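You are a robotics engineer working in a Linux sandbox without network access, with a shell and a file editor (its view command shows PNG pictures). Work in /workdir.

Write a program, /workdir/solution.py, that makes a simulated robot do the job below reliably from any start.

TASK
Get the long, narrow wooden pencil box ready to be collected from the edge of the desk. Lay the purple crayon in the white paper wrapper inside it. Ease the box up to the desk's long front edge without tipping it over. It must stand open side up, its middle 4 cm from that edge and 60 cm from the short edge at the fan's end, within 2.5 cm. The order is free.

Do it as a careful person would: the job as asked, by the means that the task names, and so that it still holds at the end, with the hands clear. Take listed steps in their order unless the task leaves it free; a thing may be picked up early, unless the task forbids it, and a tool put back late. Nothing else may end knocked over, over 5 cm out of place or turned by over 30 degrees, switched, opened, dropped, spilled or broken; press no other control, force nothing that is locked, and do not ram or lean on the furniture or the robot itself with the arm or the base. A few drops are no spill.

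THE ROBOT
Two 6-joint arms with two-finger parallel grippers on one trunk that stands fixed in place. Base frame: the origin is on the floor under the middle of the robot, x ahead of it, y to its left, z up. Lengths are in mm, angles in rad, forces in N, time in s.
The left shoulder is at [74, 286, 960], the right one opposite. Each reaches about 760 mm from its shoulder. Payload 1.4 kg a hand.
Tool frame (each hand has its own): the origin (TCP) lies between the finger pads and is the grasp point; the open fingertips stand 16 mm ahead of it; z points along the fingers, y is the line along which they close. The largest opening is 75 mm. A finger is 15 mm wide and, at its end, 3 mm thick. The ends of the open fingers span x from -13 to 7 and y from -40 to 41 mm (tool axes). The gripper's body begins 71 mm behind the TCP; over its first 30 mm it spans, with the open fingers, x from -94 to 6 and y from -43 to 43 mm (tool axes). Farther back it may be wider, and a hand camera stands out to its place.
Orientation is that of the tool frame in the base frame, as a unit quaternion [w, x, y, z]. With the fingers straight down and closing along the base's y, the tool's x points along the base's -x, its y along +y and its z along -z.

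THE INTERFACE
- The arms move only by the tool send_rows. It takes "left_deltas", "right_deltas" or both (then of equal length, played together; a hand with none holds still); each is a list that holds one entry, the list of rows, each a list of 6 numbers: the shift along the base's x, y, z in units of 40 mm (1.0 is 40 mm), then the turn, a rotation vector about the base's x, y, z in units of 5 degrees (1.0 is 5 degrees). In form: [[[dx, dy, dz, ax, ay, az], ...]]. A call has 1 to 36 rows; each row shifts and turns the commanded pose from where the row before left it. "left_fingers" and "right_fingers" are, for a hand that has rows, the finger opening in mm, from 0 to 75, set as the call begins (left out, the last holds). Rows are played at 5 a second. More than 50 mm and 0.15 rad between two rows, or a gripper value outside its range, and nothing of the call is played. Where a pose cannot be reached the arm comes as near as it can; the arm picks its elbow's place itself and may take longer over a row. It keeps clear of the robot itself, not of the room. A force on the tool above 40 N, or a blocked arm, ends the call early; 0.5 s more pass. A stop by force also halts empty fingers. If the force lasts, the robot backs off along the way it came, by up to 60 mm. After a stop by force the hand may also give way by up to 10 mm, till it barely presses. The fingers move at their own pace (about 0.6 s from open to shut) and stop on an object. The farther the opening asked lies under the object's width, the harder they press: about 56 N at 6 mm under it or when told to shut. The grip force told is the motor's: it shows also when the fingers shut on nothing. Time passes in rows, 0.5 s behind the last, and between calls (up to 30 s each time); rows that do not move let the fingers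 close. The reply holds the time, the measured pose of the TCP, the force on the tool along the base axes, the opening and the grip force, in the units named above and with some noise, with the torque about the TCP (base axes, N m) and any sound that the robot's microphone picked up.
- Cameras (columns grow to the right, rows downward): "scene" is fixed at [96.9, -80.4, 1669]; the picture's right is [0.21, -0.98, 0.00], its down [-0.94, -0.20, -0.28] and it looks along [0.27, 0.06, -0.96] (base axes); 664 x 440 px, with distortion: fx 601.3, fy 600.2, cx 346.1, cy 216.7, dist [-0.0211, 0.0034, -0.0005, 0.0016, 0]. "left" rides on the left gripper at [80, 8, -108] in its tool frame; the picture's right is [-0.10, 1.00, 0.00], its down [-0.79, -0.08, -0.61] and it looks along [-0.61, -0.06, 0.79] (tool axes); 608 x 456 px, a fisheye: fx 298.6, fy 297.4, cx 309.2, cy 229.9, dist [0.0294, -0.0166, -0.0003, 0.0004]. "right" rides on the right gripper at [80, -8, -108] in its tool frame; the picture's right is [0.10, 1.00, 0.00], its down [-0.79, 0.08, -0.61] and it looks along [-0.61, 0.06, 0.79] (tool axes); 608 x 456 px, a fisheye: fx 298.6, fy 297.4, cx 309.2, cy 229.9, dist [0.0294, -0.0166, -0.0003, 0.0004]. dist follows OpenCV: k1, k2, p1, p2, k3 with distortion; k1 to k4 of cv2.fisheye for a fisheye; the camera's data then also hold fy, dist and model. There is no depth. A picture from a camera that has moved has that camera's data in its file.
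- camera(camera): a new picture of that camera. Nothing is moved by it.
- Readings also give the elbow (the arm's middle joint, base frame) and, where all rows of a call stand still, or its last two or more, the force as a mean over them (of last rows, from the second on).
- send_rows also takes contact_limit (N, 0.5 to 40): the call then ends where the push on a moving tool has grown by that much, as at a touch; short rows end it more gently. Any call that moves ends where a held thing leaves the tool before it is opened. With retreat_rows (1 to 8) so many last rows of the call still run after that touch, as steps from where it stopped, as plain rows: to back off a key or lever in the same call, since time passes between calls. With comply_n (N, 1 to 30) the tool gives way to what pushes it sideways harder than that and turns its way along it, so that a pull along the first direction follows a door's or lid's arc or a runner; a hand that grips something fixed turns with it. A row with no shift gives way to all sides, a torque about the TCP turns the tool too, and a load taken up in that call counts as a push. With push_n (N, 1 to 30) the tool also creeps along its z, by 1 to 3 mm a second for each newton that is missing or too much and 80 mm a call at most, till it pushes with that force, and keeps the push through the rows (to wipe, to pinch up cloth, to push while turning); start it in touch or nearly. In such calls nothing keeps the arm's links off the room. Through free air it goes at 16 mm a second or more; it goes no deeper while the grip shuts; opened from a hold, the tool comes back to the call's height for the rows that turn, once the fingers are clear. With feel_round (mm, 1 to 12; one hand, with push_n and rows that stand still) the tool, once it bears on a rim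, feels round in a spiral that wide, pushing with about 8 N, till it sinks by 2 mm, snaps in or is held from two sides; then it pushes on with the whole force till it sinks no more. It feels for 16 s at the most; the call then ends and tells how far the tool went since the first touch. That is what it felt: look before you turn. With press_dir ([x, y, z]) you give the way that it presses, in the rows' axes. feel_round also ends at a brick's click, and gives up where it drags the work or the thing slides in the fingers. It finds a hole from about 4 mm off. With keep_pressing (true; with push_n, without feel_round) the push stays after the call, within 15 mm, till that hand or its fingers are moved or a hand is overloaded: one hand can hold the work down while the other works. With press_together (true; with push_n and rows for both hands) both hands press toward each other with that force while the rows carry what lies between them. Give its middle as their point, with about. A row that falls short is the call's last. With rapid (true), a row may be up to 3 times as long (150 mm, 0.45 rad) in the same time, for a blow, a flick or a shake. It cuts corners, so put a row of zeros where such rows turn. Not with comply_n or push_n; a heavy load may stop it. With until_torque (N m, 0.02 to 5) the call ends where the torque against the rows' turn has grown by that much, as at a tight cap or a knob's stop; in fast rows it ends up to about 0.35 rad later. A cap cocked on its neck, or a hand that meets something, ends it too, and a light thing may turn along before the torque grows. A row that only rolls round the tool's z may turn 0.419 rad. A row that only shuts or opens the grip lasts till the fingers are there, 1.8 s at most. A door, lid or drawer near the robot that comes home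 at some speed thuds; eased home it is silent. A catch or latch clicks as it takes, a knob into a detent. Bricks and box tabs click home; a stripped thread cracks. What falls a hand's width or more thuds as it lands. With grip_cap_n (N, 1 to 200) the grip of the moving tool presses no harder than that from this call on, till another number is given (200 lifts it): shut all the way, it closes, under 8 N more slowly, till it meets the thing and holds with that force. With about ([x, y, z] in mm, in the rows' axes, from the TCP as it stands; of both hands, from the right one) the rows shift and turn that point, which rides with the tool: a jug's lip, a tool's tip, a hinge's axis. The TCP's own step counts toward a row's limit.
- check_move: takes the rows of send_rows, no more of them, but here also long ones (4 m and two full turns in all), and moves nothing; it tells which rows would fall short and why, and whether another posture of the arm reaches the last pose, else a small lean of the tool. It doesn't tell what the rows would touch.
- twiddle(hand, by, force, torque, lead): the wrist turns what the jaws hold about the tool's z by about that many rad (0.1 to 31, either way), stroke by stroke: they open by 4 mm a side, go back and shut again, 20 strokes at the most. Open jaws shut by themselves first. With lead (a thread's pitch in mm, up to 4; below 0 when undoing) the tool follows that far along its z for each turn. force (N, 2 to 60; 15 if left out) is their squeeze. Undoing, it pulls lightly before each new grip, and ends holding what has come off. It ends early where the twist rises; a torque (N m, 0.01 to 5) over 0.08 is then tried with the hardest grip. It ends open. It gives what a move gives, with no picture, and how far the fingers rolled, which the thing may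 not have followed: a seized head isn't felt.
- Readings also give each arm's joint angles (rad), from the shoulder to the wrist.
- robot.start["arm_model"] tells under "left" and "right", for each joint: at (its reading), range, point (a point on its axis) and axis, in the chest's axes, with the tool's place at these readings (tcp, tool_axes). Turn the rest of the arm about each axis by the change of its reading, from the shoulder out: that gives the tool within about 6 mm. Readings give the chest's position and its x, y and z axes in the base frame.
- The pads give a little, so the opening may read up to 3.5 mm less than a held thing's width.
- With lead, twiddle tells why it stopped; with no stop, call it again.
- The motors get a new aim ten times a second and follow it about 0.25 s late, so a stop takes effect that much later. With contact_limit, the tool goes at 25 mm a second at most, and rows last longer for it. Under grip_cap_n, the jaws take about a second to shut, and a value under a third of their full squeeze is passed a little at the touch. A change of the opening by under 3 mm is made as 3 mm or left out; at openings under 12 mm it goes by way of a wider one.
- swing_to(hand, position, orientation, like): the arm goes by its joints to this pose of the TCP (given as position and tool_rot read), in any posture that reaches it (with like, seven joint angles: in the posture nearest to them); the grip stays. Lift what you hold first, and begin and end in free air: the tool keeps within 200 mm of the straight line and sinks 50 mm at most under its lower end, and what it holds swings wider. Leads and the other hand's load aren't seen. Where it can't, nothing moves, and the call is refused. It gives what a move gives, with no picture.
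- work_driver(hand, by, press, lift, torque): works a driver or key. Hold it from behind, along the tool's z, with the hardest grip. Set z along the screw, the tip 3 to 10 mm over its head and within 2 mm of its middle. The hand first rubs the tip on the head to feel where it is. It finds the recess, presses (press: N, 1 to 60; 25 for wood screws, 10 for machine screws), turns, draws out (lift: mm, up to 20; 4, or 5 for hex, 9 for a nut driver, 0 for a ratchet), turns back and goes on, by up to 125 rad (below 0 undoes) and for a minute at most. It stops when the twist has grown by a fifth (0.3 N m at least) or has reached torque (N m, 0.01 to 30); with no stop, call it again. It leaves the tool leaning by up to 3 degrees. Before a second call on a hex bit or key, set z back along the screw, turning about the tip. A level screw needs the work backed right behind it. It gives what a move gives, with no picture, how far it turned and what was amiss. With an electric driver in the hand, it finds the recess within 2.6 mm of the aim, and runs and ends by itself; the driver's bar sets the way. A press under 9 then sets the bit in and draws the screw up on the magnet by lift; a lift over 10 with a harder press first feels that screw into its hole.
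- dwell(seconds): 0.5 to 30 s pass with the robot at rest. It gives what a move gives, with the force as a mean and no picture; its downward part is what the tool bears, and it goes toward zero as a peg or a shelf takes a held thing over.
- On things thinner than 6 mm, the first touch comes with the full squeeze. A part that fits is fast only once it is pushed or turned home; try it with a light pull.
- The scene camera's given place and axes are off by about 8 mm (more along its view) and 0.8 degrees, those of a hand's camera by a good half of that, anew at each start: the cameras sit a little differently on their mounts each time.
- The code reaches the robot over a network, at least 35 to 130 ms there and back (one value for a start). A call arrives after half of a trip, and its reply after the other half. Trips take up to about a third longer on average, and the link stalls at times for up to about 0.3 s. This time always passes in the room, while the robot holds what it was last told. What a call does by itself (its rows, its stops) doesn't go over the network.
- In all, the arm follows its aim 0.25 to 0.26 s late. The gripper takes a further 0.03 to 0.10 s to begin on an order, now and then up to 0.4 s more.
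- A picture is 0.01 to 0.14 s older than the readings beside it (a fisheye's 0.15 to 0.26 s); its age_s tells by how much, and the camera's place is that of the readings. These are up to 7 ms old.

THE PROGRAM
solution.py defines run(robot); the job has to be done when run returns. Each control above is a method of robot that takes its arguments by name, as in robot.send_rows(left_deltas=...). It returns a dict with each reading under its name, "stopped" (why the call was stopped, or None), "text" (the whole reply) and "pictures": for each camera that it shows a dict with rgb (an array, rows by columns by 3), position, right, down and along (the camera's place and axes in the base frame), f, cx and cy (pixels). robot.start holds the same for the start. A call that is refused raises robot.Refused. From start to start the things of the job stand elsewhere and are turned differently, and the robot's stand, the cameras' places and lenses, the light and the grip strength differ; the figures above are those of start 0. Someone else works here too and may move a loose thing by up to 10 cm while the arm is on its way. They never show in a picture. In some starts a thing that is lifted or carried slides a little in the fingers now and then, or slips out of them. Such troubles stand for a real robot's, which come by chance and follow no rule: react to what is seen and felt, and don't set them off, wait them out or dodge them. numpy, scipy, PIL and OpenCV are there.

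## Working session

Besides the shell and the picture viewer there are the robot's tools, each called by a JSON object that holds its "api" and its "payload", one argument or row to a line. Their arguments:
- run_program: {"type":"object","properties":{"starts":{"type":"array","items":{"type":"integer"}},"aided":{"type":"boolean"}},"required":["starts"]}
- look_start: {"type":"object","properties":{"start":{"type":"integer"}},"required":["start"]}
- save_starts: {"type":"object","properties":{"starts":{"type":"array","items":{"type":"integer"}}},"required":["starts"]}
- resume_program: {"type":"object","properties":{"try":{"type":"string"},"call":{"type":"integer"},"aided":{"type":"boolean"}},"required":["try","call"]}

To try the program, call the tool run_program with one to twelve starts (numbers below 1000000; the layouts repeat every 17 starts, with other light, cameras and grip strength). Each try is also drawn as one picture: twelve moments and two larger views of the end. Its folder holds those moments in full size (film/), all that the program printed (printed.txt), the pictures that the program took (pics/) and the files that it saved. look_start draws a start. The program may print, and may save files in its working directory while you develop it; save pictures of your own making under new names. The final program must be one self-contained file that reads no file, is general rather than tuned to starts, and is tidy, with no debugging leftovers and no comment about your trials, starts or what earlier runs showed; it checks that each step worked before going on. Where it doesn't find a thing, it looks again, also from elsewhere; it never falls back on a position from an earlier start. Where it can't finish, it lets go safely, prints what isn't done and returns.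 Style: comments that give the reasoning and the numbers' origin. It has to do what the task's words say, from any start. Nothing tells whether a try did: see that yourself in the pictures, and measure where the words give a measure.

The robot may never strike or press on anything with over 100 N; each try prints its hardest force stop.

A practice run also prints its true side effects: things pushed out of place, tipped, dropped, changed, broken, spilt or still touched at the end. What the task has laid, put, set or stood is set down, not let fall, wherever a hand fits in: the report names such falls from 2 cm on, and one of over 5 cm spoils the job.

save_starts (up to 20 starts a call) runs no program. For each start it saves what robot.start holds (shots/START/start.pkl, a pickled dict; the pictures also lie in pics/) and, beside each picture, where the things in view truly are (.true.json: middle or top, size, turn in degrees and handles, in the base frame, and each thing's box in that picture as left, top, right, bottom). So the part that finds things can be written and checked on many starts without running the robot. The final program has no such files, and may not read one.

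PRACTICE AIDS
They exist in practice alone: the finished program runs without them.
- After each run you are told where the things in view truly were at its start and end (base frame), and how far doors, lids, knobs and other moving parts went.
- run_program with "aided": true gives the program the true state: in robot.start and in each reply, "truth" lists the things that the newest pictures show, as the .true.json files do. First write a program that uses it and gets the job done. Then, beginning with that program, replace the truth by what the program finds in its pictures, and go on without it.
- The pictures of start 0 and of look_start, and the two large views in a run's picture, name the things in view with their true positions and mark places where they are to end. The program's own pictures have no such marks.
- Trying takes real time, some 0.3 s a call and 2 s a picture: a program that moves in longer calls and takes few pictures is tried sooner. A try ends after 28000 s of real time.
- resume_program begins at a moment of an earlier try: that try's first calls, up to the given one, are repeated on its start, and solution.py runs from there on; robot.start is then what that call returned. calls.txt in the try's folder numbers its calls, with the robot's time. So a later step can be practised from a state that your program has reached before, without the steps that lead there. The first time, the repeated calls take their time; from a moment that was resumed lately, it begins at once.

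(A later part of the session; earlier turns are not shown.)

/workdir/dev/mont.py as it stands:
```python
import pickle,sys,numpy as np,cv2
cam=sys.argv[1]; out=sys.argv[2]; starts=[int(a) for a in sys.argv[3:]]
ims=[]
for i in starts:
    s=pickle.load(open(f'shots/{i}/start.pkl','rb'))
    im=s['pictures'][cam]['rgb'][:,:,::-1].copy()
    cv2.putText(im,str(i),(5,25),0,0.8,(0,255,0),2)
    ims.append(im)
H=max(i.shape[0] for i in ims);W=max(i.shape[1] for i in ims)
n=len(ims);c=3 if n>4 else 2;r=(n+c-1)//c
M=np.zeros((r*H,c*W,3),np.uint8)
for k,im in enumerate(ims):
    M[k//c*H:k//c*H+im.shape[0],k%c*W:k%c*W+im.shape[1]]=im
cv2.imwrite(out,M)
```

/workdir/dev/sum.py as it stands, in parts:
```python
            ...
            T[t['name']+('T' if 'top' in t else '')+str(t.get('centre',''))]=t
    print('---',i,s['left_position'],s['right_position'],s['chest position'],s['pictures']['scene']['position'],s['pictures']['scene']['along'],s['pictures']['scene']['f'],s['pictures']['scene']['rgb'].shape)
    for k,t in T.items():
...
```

View /workdir/dev/m1.png

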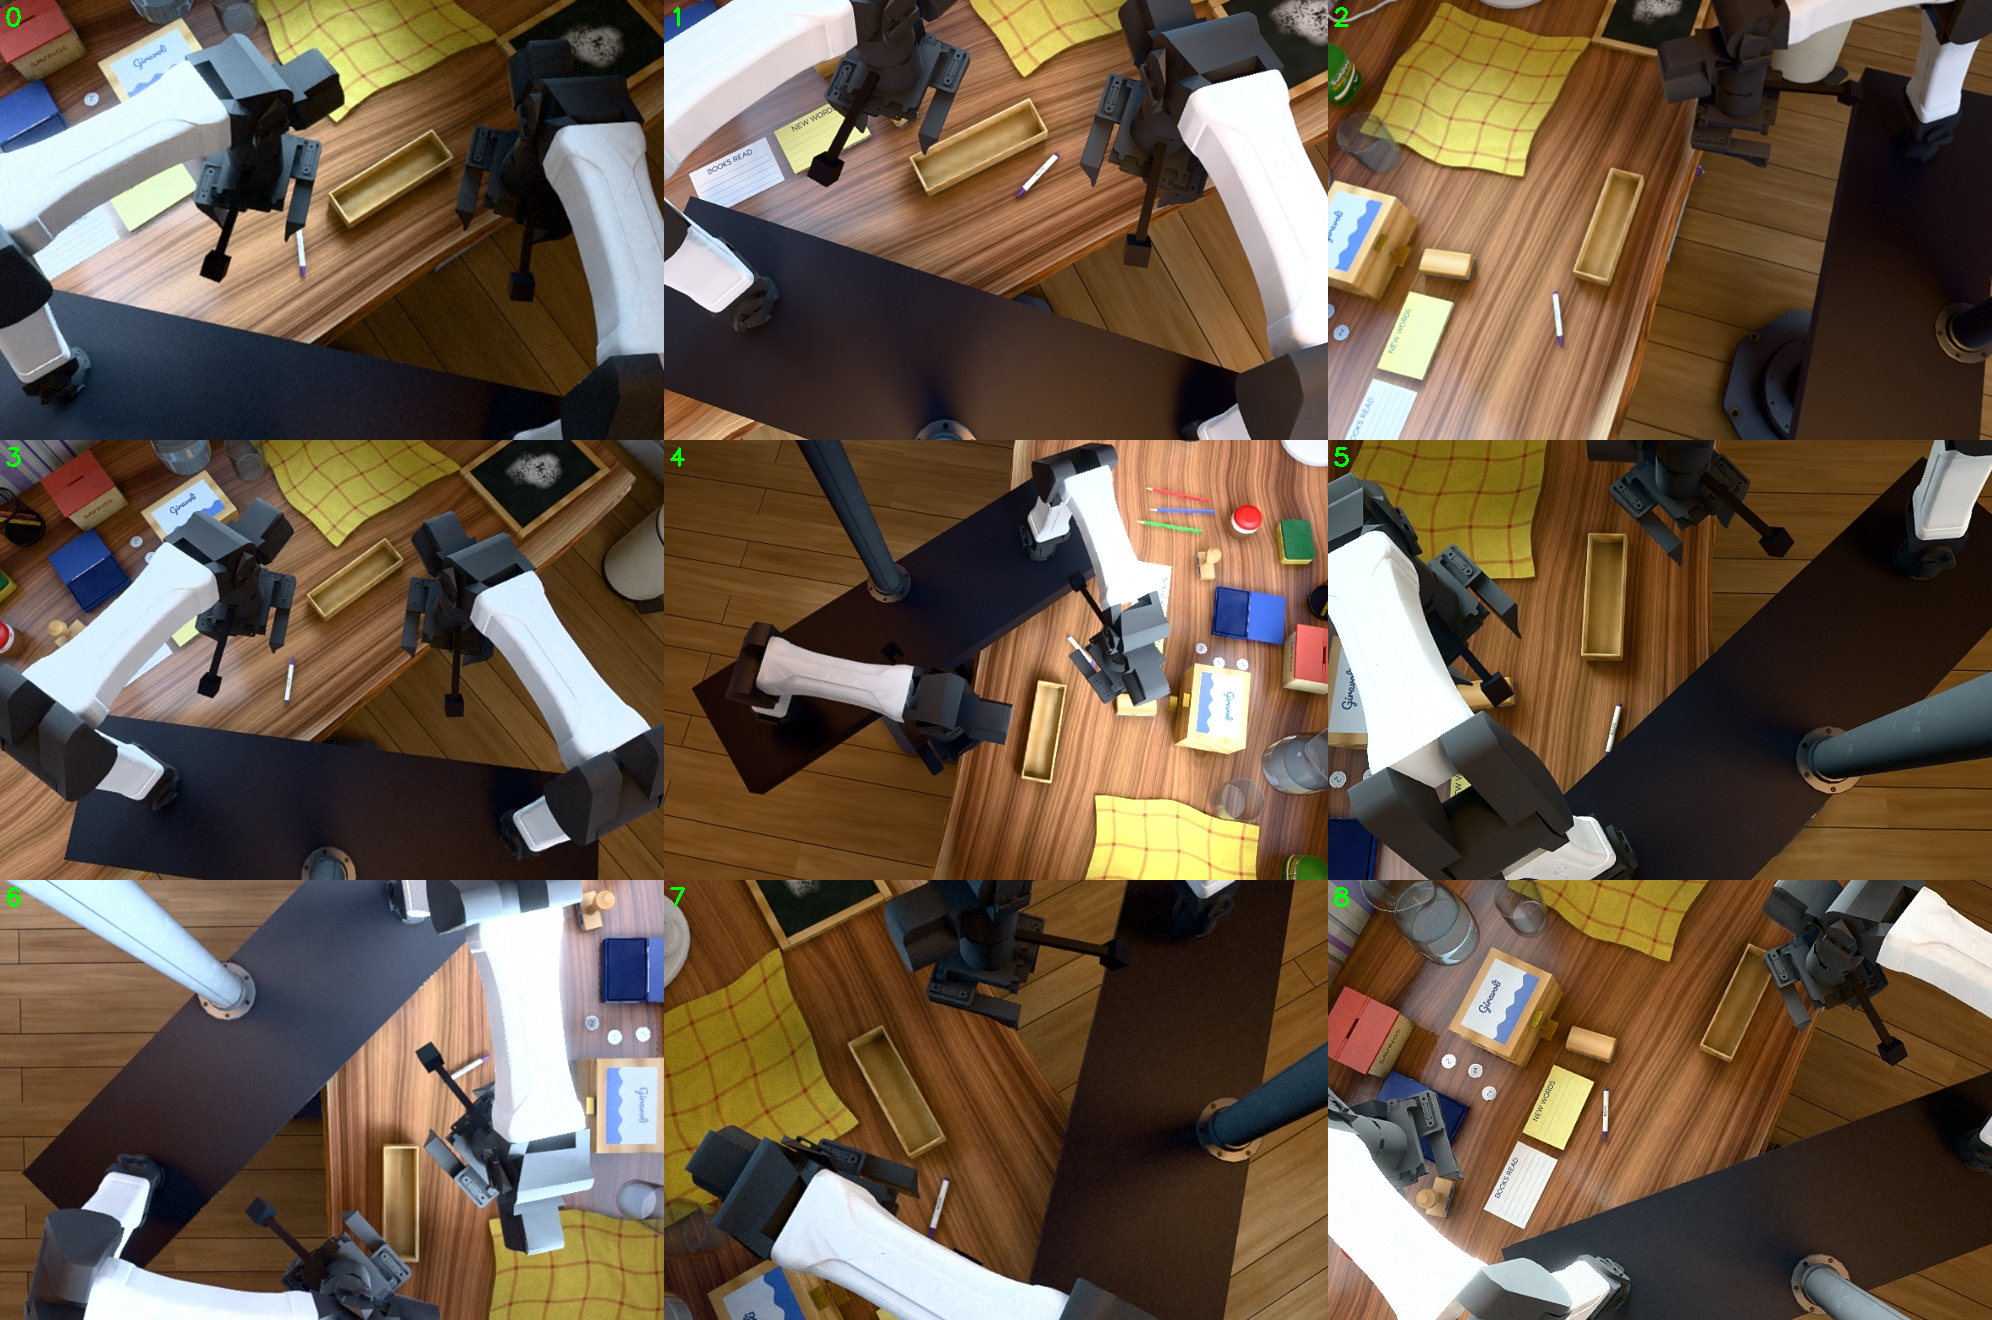

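View /workdir/dev/m2.png

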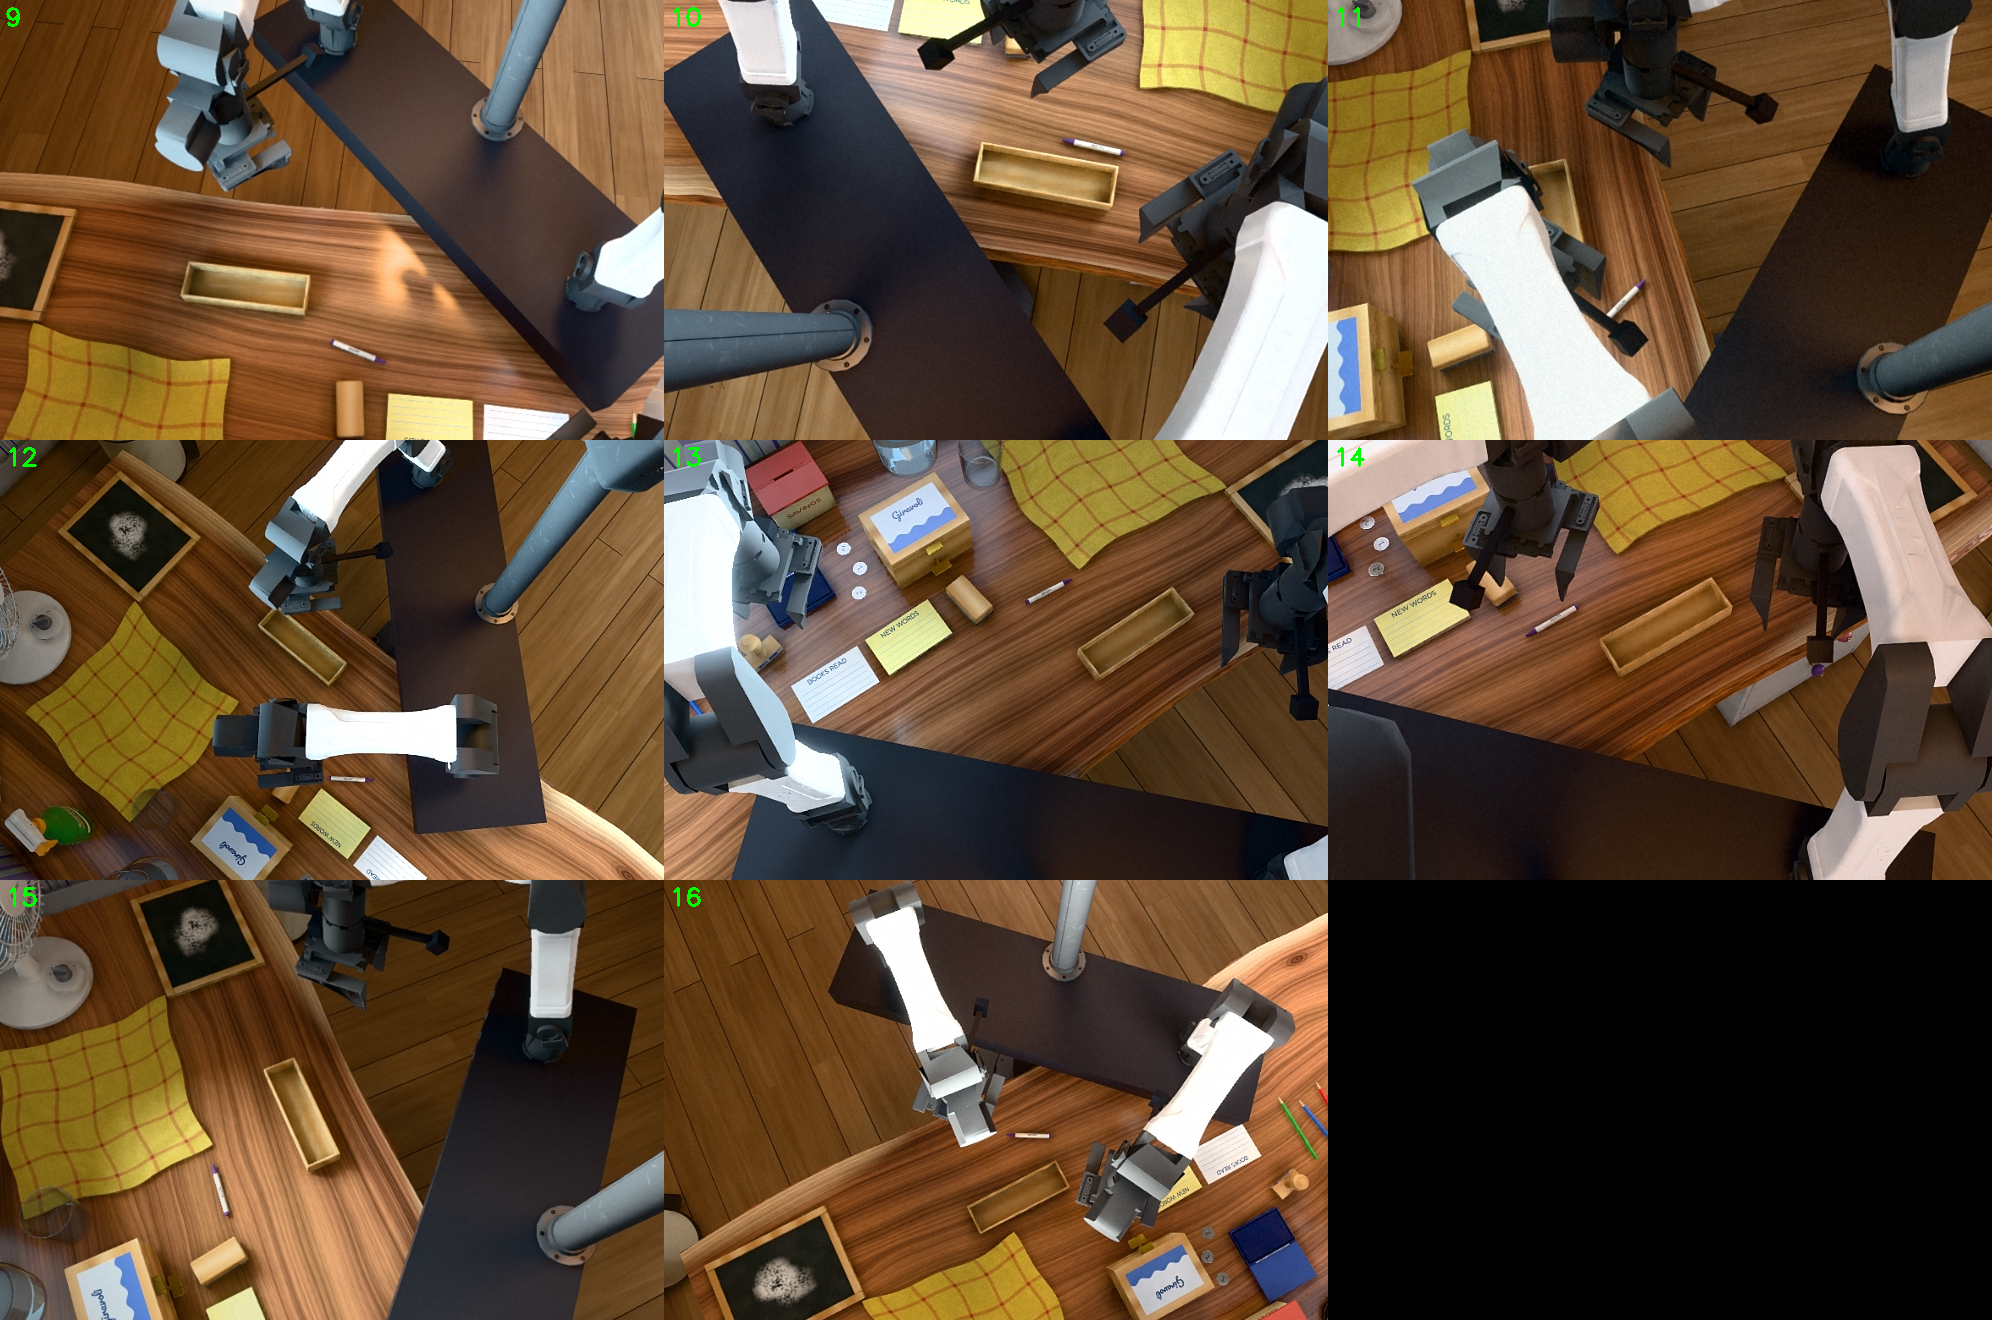

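```bash
cd /workdir; cat > dev/common.py <<'E'
import pickle,json,sys,numpy as np,cv2
def load(i): return pickle.load(open(f'/workdir/shots/{i}/start.pkl','rb'))
def truth(i):
    T={}
    for c in ['scene','left','right']:
        for t in json.load(open(f'/workdir/shots/{i}/pics/000_{c}.true.json'))['things']:
            T[t['name']+('T' if 'top' in t else '')]=t
    return T
def project(p,P):
    P=np.asarray(P,float)
    d=P-np.asarray(p['position'])
    x=d@np.asarray(p['right']);y=d@np.asarray(p['down']);z=d@np.asarray(p['along'])
    k=p['dist']
    if p['model']=='fisheye':
        r=np.hypot(x,y)+1e-9;th=np.arctan2(r,z)
        t2=th*th
        td=th*(1+k[0]*t2+k[1]*t2**2+k[2]*t2**3+k[3]*t2**4)
        a=x/r*td;b=y/r*td
        ok=th<1.25
    else:
        zz=np.maximum(z,1e-3);x=x/zz;y=y/zz;r2=x*x+y*y
        s=1+k[0]*r2+k[1]*r2**2+k[4]*r2**3
        a=x*s+2*k[2]*x*y+k[3]*(r2+2*x*x);b=y*s+k[2]*(r2+2*y*y)+2*k[3]*x*y
        ok=(z>0)&(r2<1.5)
    u=p['cx']+p['f']*a;v=p['cy']+p['fy']*b
    return np.stack([np.where(ok,u,-1e4),np.where(ok,v,-1e4)],-1)
def deskframe(T):
    d=T['walnut deskT'];a=np.radians(d['yaw'])
    return np.array(d['top'][:2]),np.array([np.cos(a),np.sin(a)]),np.array([-np.sin(a),np.cos(a)])
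def ortho(p,c,U,V,ur,vr,res,z=760):
    # rows: u descending; cols: v descending
    us=np.arange(ur[1],ur[0],-res);vs=np.arange(vr[1],vr[0],-res)
    vv,uu=np.meshgrid(vs,us)
    P=np.dstack([c[0]+uu*U[0]+vv*V[0],c[1]+uu*U[1]+vv*V[1],np.full(uu.shape,z)])
    q=project(p,P).astype(np.float32)
    return cv2.remap(p['rgb'],q[...,0],q[...,1],cv2.INTER_LINEAR)
E
cat > dev/o1.py <<'E'
from common import *
ims=[]
cam=sys.argv[1]
for i in [int(a) for a in sys.argv[3:]]:
    s=load(i);T=truth(i);c,U,V=deskframe(T)
    res=2;ur=(-550,250);vr=(-1100,800)
    im=ortho(s['pictures'][cam],c,U,V,ur,vr,res)[:,:,::-1].copy()
    f=lambda u,v:(int((vr[1]-v)/res),int((ur[1]-u)/res))
    cv2.rectangle(im,f(360,720),f(-360,-720),(0,255,0),1)
    cv2.line(im,f(-400,800),f(-400,-1100),(255,255,0),1)
    cv2.line(im,f(-550,-940),f(300,-940),(255,255,0),1)
    cv2.drawMarker(im,f(-360,-340),(0,255,0))
    cv2.putText(im,str(i),(5,25),0,0.8,(0,255,0),2)
    ims.append(im)
if len(ims)%2: ims.append(ims[0]*0)
cv2.imwrite(sys.argv[2],np.vstack([np.hstack(ims[k:k+2]) for k in range(0,len(ims),2)]))
E
cd dev; python3 o1.py scene m1.png 3 4 9 12 15 16; python3 - <<'E'
from common import *
for i in range(17):
    T=truth(i);c,U,V=deskframe(T)
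    f=lambda p:np.round([(np.array(p[:2])-c)@U,(np.array(p[:2])-c)@V])
    g=c-360*U-340*V
    print(i,'robot',f([0,0]),'box',f(T['pencil box']['centre']),'crayon',f(T['crayon']['centre']),T['crayon']['yaw']-T['walnut deskT']['yaw'],'goal',np.round(g))
E
```

```text
0 robot [-520.   30.] box [-255. -339.] crayon [-271. -159.] -206.0 goal [ 375. -149.]
1 robot [-520.  -20.] box [-192. -211.] crayon [-269. -269.] 110.0 goal [ 340. -113.]
2 robot [-820. -220.] box [-301. -272.] crayon [-269.  -97.] 116.0 goal [ 460. -120.]
3 robot [-570.   30.] box [-203. -308.] crayon [-284.  -81.] -44.0 goal [ 410. -113.]
4 robot [-570.  -20.] box [-241. -217.] crayon [-190.  -34.] -41.0 goal [375. -78.]
5 robot [-520.  -70.] box [-235. -288.] crayon [-255.  -77.] 80.0 goal [304. -78.]
6 robot [-520.   30.] box [-276. -288.] crayon [-158.  -57.] 31.0 goal [ 375. -149.]
7 robot [-520.  -70.] box [-191. -335.] crayon [-162. -153.] 45.0 goal [304. -78.]
8 robot [-520.   30.] box [-262. -305.] crayon [-138.  -32.] 115.0 goal [ 375. -149.]
9 robot [-520.   30.] box [-233. -317.] crayon [-153. -127.] 75.0 goal [ 375. -149.]
10 robot [-520.  -20.] box [-283. -208.] crayon [-223. -269.] 87.0 goal [ 340. -113.]
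11 robot [-570.   30.] box [-231. -281.] crayon [-298. -141.] -148.0 goal [ 410. -113.]
12 robot [-570.  -69.] box [-297. -298.] crayon [-148.  -40.] 127.0 goal [340. -43.]
13 robot [-520.   30.] box [-272. -329.] crayon [-122. -257.] -95.0 goal [ 375. -149.]
14 robot [-520.  -20.] box [-274. -323.] crayon [-169. -179.] 92.0 goal [ 340. -113.]
15 robot [-520.   30.] box [-280. -311.] crayon [-104. -244.] -95.0 goal [ 375. -149.]
16 robot [-520.  -20.] box [-176. -285.] crayon [-279. -206.] -119.0 goal [ 340. -113.]
```

View /workdir/dev/m1.png

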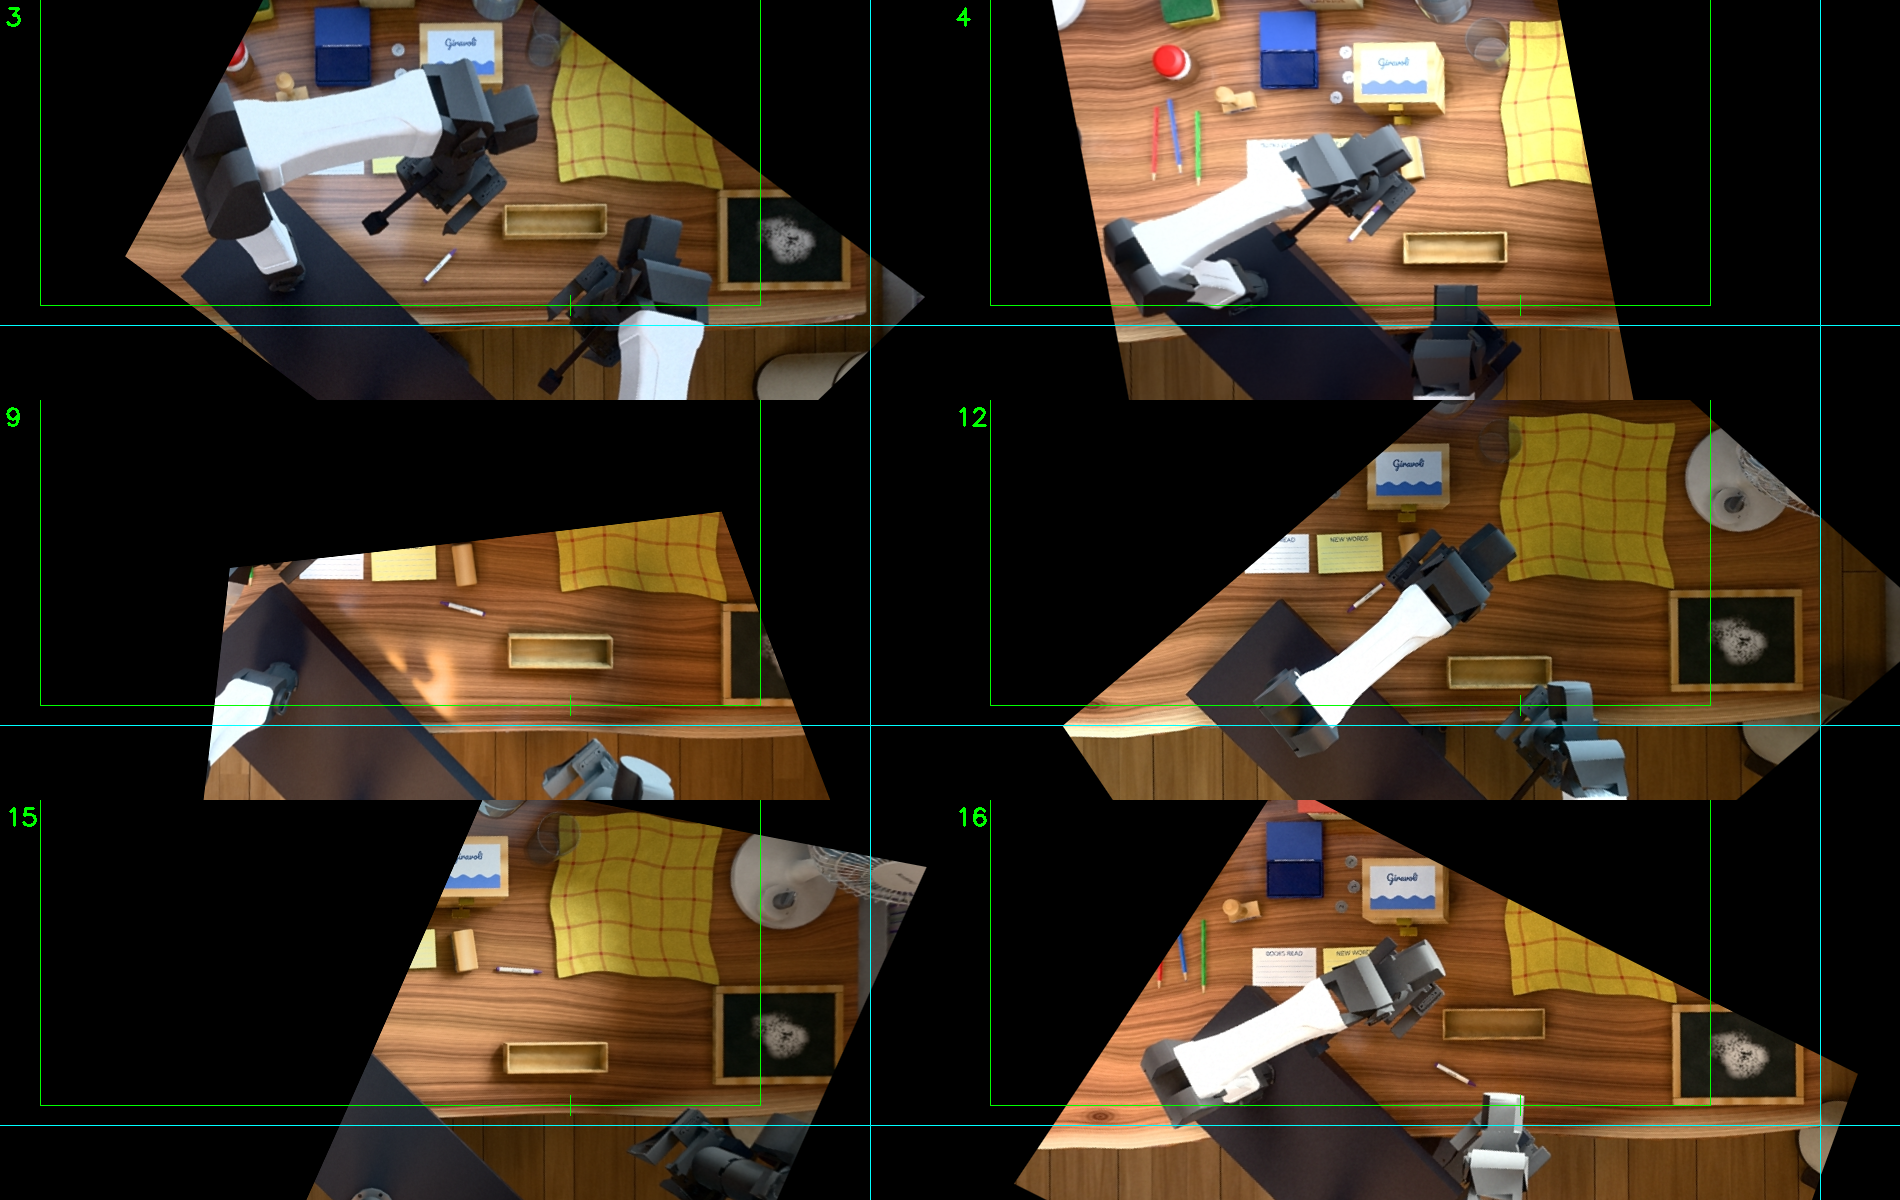

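{"api": "look_start", "payload": {
  "start": 2
}}

```text
time: 0.0
left_position: [271.5, 449.3, 1015.3]
left_tool_rot: [0.001, -0.002, 1.0, 0.007]
left_force: [0.9, 0.6, -0.1]
left_torque: [0.05, 0.04, 0.03]
left_opening: 75.1
left_gripper_force: 0.0
left_joint angles: [-0.524, 0.091, 0.0, 1.588, 1.454, 1.581, -0.52]
left_elbow: [98.1, 322.1, 1223.1]
right_position: [300.8, -143.3, 1005.3]
right_tool_rot: [0.001, 0.001, 1.0, 0.005]
right_force: [0.4, -0.6, 0.0]
right_torque: [-0.02, -0.01, 0.01]
right_opening: 75.1
right_gripper_force: 0.1
right_joint angles: [0.499, 0.199, 0.0, 1.504, 1.429, 1.562, 0.501]
right_elbow: [122.9, -265.2, 1219.0]
chest position: [-0.2, -0.1, 960.1]
chest axes: [[1.0, 0.0, 0.0], [0.0, 1.0, 0.0], [0.0, 0.0, 1.0]]
pictures: runs/002_start2/pics/000_scene.png, runs/002_start2/pics/000_right.png, runs/002_start2/pics/000_left.png
```

{"api": "look_start", "payload": {
  "start": 12
}}

```text
time: 0.0
left_position: [331.5, 268.8, 1020.7]
left_tool_rot: [-0.005, 0.001, 1.0, 0.004]
left_force: [0.2, 0.4, -0.9]
left_torque: [-0.02, -0.01, 0.04]
left_opening: 75.1
left_gripper_force: 0.1
left_joint angles: [0.103, 0.192, 0.0, 1.456, 1.504, 1.58, 0.103]
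left_elbow: [129.9, 293.1, 1218.8]
right_position: [271.8, -14.9, 981.9]
right_tool_rot: [0.0, -0.002, 1.0, 0.005]
right_force: [-0.2, 0.4, -0.2]
right_torque: [0.01, 0.01, 0.03]
right_opening: 75.1
right_gripper_force: 0.1
right_joint angles: [0.836, 0.431, 0.0, 1.292, 1.412, 1.564, 0.833]
right_elbow: [147.1, -202.8, 1200.0]
chest position: [0.2, -0.1, 960.1]
chest axes: [[1.0, -0.0002, 0.0], [0.0002, 1.0, 0.0], [0.0, 0.0, 1.0]]
pictures: runs/003_start12/pics/000_scene.png, runs/003_start12/pics/000_right.png, runs/003_start12/pics/000_left.png
```

View /workdir/runs/002_start2/pics/000_scene.png

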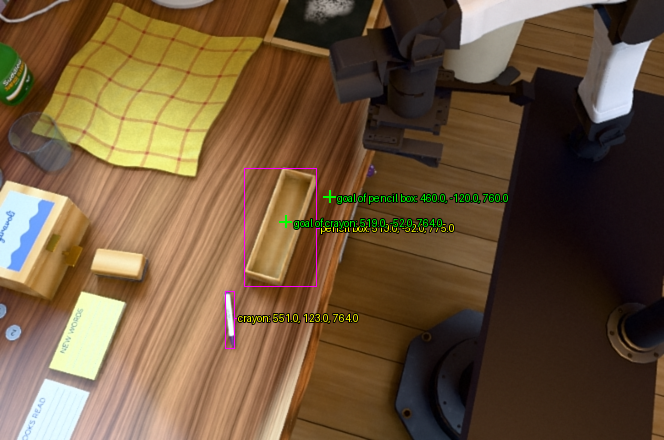

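View /workdir/runs/003_start12/pics/000_scene.png

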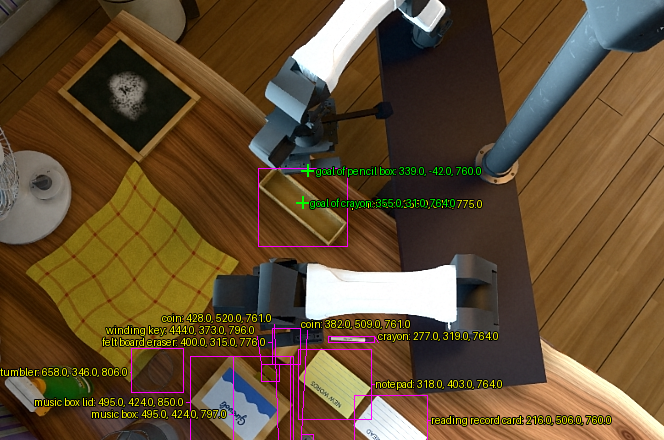

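```bash
cd /workdir; python3 dev/mont.py right dev/m1.png 0 1 2 3 4 5 6 7 8; python3 dev/mont.py left dev/m2.png 0 1 2 3 4 5 6 7 8
```

```text
(no output)
```

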